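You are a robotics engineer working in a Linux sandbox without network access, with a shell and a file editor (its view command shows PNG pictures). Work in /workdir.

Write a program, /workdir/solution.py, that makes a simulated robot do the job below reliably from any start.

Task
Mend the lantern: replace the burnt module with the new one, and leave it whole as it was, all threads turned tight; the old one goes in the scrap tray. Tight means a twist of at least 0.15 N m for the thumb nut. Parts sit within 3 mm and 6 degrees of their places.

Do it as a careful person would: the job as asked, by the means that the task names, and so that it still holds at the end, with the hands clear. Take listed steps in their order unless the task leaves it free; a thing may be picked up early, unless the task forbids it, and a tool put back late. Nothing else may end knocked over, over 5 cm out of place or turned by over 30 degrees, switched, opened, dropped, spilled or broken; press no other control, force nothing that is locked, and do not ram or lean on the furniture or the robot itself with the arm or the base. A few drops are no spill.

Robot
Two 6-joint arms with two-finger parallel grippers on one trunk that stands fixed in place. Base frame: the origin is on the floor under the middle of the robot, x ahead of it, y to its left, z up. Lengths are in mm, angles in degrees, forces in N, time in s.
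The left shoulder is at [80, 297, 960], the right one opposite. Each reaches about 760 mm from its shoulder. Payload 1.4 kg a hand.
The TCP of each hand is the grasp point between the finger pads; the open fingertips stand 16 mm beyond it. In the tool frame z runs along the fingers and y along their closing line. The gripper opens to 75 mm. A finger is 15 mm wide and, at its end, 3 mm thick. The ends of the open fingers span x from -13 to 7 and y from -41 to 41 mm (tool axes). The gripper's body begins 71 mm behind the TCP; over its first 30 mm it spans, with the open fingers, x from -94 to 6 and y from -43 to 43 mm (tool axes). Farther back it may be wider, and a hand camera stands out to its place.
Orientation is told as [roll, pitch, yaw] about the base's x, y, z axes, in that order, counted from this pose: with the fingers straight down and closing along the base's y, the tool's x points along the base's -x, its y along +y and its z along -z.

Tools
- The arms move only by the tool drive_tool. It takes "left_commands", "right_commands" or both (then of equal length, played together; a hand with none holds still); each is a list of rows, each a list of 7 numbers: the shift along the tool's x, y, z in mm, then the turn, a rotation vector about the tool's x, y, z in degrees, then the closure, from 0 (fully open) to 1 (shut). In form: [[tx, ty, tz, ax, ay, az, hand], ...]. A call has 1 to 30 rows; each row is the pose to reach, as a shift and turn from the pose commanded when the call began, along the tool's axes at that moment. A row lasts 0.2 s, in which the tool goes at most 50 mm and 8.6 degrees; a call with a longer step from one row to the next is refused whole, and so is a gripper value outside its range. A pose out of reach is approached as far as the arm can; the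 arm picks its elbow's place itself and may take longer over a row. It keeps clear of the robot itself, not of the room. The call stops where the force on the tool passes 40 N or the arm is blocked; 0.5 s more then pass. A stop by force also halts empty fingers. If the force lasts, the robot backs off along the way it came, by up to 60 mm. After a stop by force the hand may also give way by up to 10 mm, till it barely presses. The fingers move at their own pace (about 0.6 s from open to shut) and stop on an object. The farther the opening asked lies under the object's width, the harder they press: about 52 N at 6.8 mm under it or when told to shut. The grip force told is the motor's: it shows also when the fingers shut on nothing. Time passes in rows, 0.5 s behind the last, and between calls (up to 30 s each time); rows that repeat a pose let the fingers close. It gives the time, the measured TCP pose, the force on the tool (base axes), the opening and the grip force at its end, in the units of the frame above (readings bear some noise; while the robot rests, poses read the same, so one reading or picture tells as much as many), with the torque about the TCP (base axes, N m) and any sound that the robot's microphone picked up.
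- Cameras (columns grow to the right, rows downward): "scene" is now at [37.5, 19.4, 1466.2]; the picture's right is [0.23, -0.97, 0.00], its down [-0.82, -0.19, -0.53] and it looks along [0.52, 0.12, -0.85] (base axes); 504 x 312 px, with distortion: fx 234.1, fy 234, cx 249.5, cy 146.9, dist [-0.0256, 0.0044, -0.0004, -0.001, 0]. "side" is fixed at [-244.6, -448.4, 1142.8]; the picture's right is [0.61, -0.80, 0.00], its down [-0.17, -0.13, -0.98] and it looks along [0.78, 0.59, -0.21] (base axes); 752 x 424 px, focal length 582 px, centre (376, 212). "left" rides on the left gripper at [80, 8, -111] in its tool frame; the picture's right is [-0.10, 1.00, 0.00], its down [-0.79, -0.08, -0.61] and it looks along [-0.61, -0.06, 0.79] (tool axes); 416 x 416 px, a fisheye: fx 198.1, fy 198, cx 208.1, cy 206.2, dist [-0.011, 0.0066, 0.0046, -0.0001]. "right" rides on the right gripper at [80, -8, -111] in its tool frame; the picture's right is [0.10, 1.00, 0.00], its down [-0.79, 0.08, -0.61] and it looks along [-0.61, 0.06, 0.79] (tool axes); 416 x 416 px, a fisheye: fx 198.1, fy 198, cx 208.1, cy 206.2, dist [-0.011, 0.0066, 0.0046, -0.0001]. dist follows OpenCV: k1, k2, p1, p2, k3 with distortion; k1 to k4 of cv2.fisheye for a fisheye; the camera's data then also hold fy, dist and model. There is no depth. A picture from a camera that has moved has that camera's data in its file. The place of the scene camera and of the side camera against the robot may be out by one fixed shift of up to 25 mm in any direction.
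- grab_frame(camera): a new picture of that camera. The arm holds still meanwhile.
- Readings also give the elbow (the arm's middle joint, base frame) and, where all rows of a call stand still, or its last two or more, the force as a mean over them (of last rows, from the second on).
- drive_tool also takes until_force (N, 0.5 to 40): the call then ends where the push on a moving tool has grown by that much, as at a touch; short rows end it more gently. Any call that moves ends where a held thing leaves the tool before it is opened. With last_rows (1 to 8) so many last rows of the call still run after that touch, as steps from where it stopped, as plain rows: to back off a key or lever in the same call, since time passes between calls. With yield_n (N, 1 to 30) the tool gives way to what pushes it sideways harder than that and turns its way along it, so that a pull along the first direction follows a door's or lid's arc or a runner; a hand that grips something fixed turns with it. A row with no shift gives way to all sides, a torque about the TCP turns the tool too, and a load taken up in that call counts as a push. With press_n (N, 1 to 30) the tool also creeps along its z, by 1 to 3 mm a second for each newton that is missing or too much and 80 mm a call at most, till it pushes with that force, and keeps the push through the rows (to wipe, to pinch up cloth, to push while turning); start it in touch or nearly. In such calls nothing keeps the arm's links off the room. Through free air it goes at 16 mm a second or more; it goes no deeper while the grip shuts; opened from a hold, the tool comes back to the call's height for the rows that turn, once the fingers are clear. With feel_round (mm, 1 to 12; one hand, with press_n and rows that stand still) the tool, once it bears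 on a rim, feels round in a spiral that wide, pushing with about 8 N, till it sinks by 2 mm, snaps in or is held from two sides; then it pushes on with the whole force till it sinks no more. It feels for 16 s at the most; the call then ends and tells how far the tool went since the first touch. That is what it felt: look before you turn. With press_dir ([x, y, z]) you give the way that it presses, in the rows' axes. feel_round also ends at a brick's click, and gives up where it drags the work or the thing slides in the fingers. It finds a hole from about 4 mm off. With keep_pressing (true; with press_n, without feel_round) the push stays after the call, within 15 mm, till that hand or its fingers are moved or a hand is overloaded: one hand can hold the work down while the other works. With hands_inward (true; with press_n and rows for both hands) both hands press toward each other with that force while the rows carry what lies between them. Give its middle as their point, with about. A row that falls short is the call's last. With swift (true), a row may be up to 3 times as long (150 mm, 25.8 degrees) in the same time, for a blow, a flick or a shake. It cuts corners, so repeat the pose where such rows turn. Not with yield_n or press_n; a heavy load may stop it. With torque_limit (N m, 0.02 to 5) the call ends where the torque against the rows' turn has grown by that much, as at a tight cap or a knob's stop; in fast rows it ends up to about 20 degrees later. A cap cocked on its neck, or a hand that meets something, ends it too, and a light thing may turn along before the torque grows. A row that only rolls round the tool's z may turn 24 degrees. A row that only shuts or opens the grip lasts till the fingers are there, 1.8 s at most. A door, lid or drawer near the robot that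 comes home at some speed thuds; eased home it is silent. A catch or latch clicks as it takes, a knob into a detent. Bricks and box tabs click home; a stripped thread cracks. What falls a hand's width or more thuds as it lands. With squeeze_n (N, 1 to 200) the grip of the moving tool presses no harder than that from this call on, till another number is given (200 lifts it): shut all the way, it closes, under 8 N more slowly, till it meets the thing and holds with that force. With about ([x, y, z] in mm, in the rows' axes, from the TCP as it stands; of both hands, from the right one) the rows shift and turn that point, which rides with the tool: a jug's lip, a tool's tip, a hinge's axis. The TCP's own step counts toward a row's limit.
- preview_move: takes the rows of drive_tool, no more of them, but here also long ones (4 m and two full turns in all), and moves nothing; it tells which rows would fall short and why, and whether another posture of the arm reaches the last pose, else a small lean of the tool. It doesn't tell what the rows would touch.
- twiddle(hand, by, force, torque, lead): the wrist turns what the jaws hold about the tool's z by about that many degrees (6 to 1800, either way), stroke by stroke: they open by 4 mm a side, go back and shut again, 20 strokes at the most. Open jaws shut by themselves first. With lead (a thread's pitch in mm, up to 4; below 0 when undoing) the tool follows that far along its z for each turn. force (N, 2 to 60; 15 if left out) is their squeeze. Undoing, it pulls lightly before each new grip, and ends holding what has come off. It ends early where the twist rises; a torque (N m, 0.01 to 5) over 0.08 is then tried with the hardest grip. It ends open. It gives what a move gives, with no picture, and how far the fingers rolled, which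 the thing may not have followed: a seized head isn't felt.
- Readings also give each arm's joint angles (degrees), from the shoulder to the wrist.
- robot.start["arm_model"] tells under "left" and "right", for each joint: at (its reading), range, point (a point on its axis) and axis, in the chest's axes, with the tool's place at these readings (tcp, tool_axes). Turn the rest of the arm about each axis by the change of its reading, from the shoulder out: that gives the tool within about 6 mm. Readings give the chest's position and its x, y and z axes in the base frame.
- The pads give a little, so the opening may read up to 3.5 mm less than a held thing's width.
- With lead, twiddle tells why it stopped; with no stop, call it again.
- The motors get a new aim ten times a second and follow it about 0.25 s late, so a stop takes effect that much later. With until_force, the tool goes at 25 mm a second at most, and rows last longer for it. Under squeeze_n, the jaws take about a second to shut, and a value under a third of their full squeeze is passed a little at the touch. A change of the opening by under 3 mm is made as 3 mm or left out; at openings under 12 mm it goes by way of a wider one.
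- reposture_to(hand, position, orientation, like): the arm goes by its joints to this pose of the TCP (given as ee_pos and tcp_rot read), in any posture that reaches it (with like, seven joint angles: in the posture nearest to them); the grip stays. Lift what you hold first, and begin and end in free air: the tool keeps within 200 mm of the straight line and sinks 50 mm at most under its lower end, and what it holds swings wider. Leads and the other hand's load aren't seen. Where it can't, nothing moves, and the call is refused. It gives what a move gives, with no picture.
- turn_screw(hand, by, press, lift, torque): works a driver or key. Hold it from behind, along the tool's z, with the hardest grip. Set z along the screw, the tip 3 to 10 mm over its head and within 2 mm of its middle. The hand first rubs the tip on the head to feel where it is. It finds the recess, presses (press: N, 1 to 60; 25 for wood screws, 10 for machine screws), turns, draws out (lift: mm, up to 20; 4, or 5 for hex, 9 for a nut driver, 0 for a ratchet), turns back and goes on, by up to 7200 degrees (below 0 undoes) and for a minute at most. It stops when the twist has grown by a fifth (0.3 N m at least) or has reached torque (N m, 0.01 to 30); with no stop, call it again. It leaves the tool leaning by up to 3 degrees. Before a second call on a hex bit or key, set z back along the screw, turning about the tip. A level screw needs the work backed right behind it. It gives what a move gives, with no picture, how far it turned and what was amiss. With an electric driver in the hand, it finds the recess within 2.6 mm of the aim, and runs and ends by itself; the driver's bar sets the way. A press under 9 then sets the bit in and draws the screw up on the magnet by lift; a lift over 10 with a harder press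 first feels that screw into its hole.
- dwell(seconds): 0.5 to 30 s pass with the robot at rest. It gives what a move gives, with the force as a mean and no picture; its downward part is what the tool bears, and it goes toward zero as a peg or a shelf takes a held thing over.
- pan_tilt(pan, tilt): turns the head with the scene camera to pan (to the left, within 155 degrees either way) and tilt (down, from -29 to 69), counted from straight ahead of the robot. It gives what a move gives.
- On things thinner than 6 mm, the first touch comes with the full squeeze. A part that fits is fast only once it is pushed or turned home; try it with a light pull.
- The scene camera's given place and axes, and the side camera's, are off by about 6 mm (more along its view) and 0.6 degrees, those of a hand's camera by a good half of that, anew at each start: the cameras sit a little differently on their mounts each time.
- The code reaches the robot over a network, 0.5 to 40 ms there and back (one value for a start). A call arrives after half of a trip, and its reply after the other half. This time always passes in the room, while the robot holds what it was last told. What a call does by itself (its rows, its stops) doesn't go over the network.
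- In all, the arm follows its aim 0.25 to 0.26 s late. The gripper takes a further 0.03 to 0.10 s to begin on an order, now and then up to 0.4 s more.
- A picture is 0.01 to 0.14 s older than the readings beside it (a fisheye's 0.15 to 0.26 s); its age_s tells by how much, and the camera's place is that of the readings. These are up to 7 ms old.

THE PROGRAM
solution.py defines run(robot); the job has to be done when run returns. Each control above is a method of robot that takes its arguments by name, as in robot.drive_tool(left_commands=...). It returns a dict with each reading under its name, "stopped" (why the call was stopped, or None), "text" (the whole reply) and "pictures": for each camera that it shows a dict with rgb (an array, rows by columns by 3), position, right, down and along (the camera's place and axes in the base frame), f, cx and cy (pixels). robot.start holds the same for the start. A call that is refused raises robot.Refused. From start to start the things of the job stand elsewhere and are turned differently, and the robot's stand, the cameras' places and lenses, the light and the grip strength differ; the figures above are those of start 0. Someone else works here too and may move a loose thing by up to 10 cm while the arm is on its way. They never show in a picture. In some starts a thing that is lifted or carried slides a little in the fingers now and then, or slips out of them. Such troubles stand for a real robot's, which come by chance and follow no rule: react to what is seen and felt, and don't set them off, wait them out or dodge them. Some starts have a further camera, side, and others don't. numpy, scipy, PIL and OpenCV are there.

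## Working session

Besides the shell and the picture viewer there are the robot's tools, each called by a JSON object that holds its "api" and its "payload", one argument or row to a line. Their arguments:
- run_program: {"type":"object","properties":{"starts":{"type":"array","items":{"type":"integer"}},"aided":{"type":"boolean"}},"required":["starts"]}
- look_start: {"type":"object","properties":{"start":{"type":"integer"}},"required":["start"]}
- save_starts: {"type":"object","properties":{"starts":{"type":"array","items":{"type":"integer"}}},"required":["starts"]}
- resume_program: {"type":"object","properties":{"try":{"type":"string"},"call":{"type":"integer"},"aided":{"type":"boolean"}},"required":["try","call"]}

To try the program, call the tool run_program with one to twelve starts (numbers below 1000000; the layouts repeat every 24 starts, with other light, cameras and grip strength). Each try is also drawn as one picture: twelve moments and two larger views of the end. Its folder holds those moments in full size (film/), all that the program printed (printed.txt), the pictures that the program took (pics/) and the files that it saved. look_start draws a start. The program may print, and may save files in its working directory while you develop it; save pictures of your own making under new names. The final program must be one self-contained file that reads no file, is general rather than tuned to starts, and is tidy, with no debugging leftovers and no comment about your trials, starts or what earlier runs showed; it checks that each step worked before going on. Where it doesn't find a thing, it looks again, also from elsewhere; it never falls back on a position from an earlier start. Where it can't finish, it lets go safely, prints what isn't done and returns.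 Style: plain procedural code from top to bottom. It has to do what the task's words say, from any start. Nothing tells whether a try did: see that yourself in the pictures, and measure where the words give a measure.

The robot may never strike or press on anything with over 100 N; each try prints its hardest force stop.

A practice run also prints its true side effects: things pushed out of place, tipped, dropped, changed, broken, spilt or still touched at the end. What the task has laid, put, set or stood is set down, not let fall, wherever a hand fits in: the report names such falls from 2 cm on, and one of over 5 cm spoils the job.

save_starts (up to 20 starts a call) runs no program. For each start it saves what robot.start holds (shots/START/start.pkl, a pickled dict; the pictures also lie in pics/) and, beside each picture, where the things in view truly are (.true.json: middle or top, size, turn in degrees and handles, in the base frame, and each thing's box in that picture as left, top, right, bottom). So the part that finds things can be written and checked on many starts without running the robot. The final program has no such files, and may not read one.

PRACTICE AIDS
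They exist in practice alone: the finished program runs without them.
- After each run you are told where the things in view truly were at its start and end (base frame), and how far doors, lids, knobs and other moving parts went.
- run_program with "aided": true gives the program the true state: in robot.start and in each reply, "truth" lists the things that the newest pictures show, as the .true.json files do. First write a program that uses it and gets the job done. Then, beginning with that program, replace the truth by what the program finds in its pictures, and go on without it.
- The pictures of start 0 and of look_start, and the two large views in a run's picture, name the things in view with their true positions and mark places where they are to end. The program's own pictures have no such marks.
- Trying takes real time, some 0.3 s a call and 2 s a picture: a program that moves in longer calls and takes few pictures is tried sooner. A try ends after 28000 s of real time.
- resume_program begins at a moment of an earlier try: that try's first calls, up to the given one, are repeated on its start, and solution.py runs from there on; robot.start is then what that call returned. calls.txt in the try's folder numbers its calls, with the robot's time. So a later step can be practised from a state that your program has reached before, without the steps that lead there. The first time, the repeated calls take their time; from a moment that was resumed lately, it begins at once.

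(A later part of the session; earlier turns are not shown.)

View /workdir/runs/078_start344/film.png

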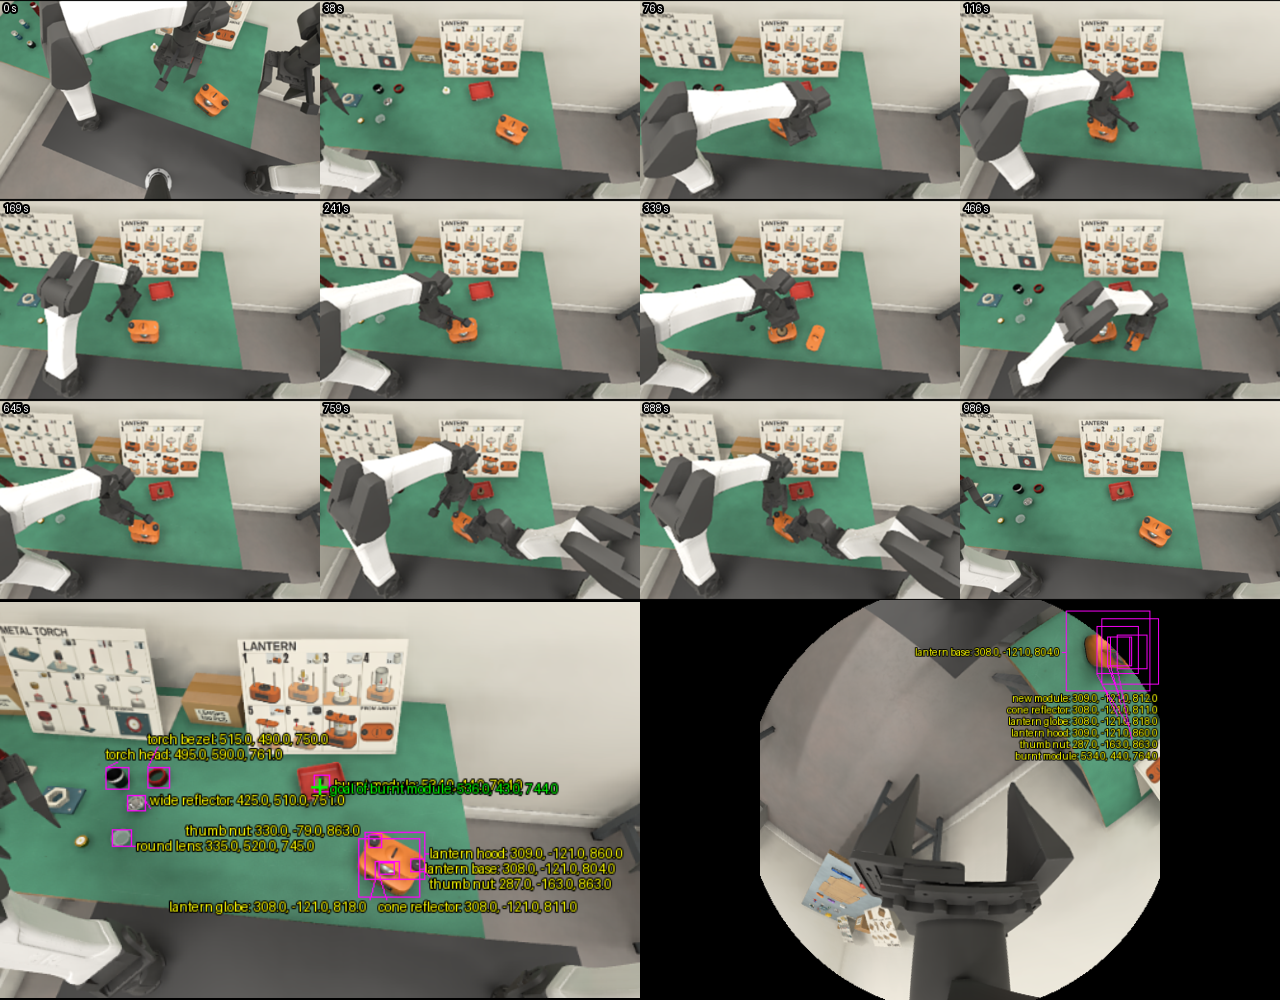

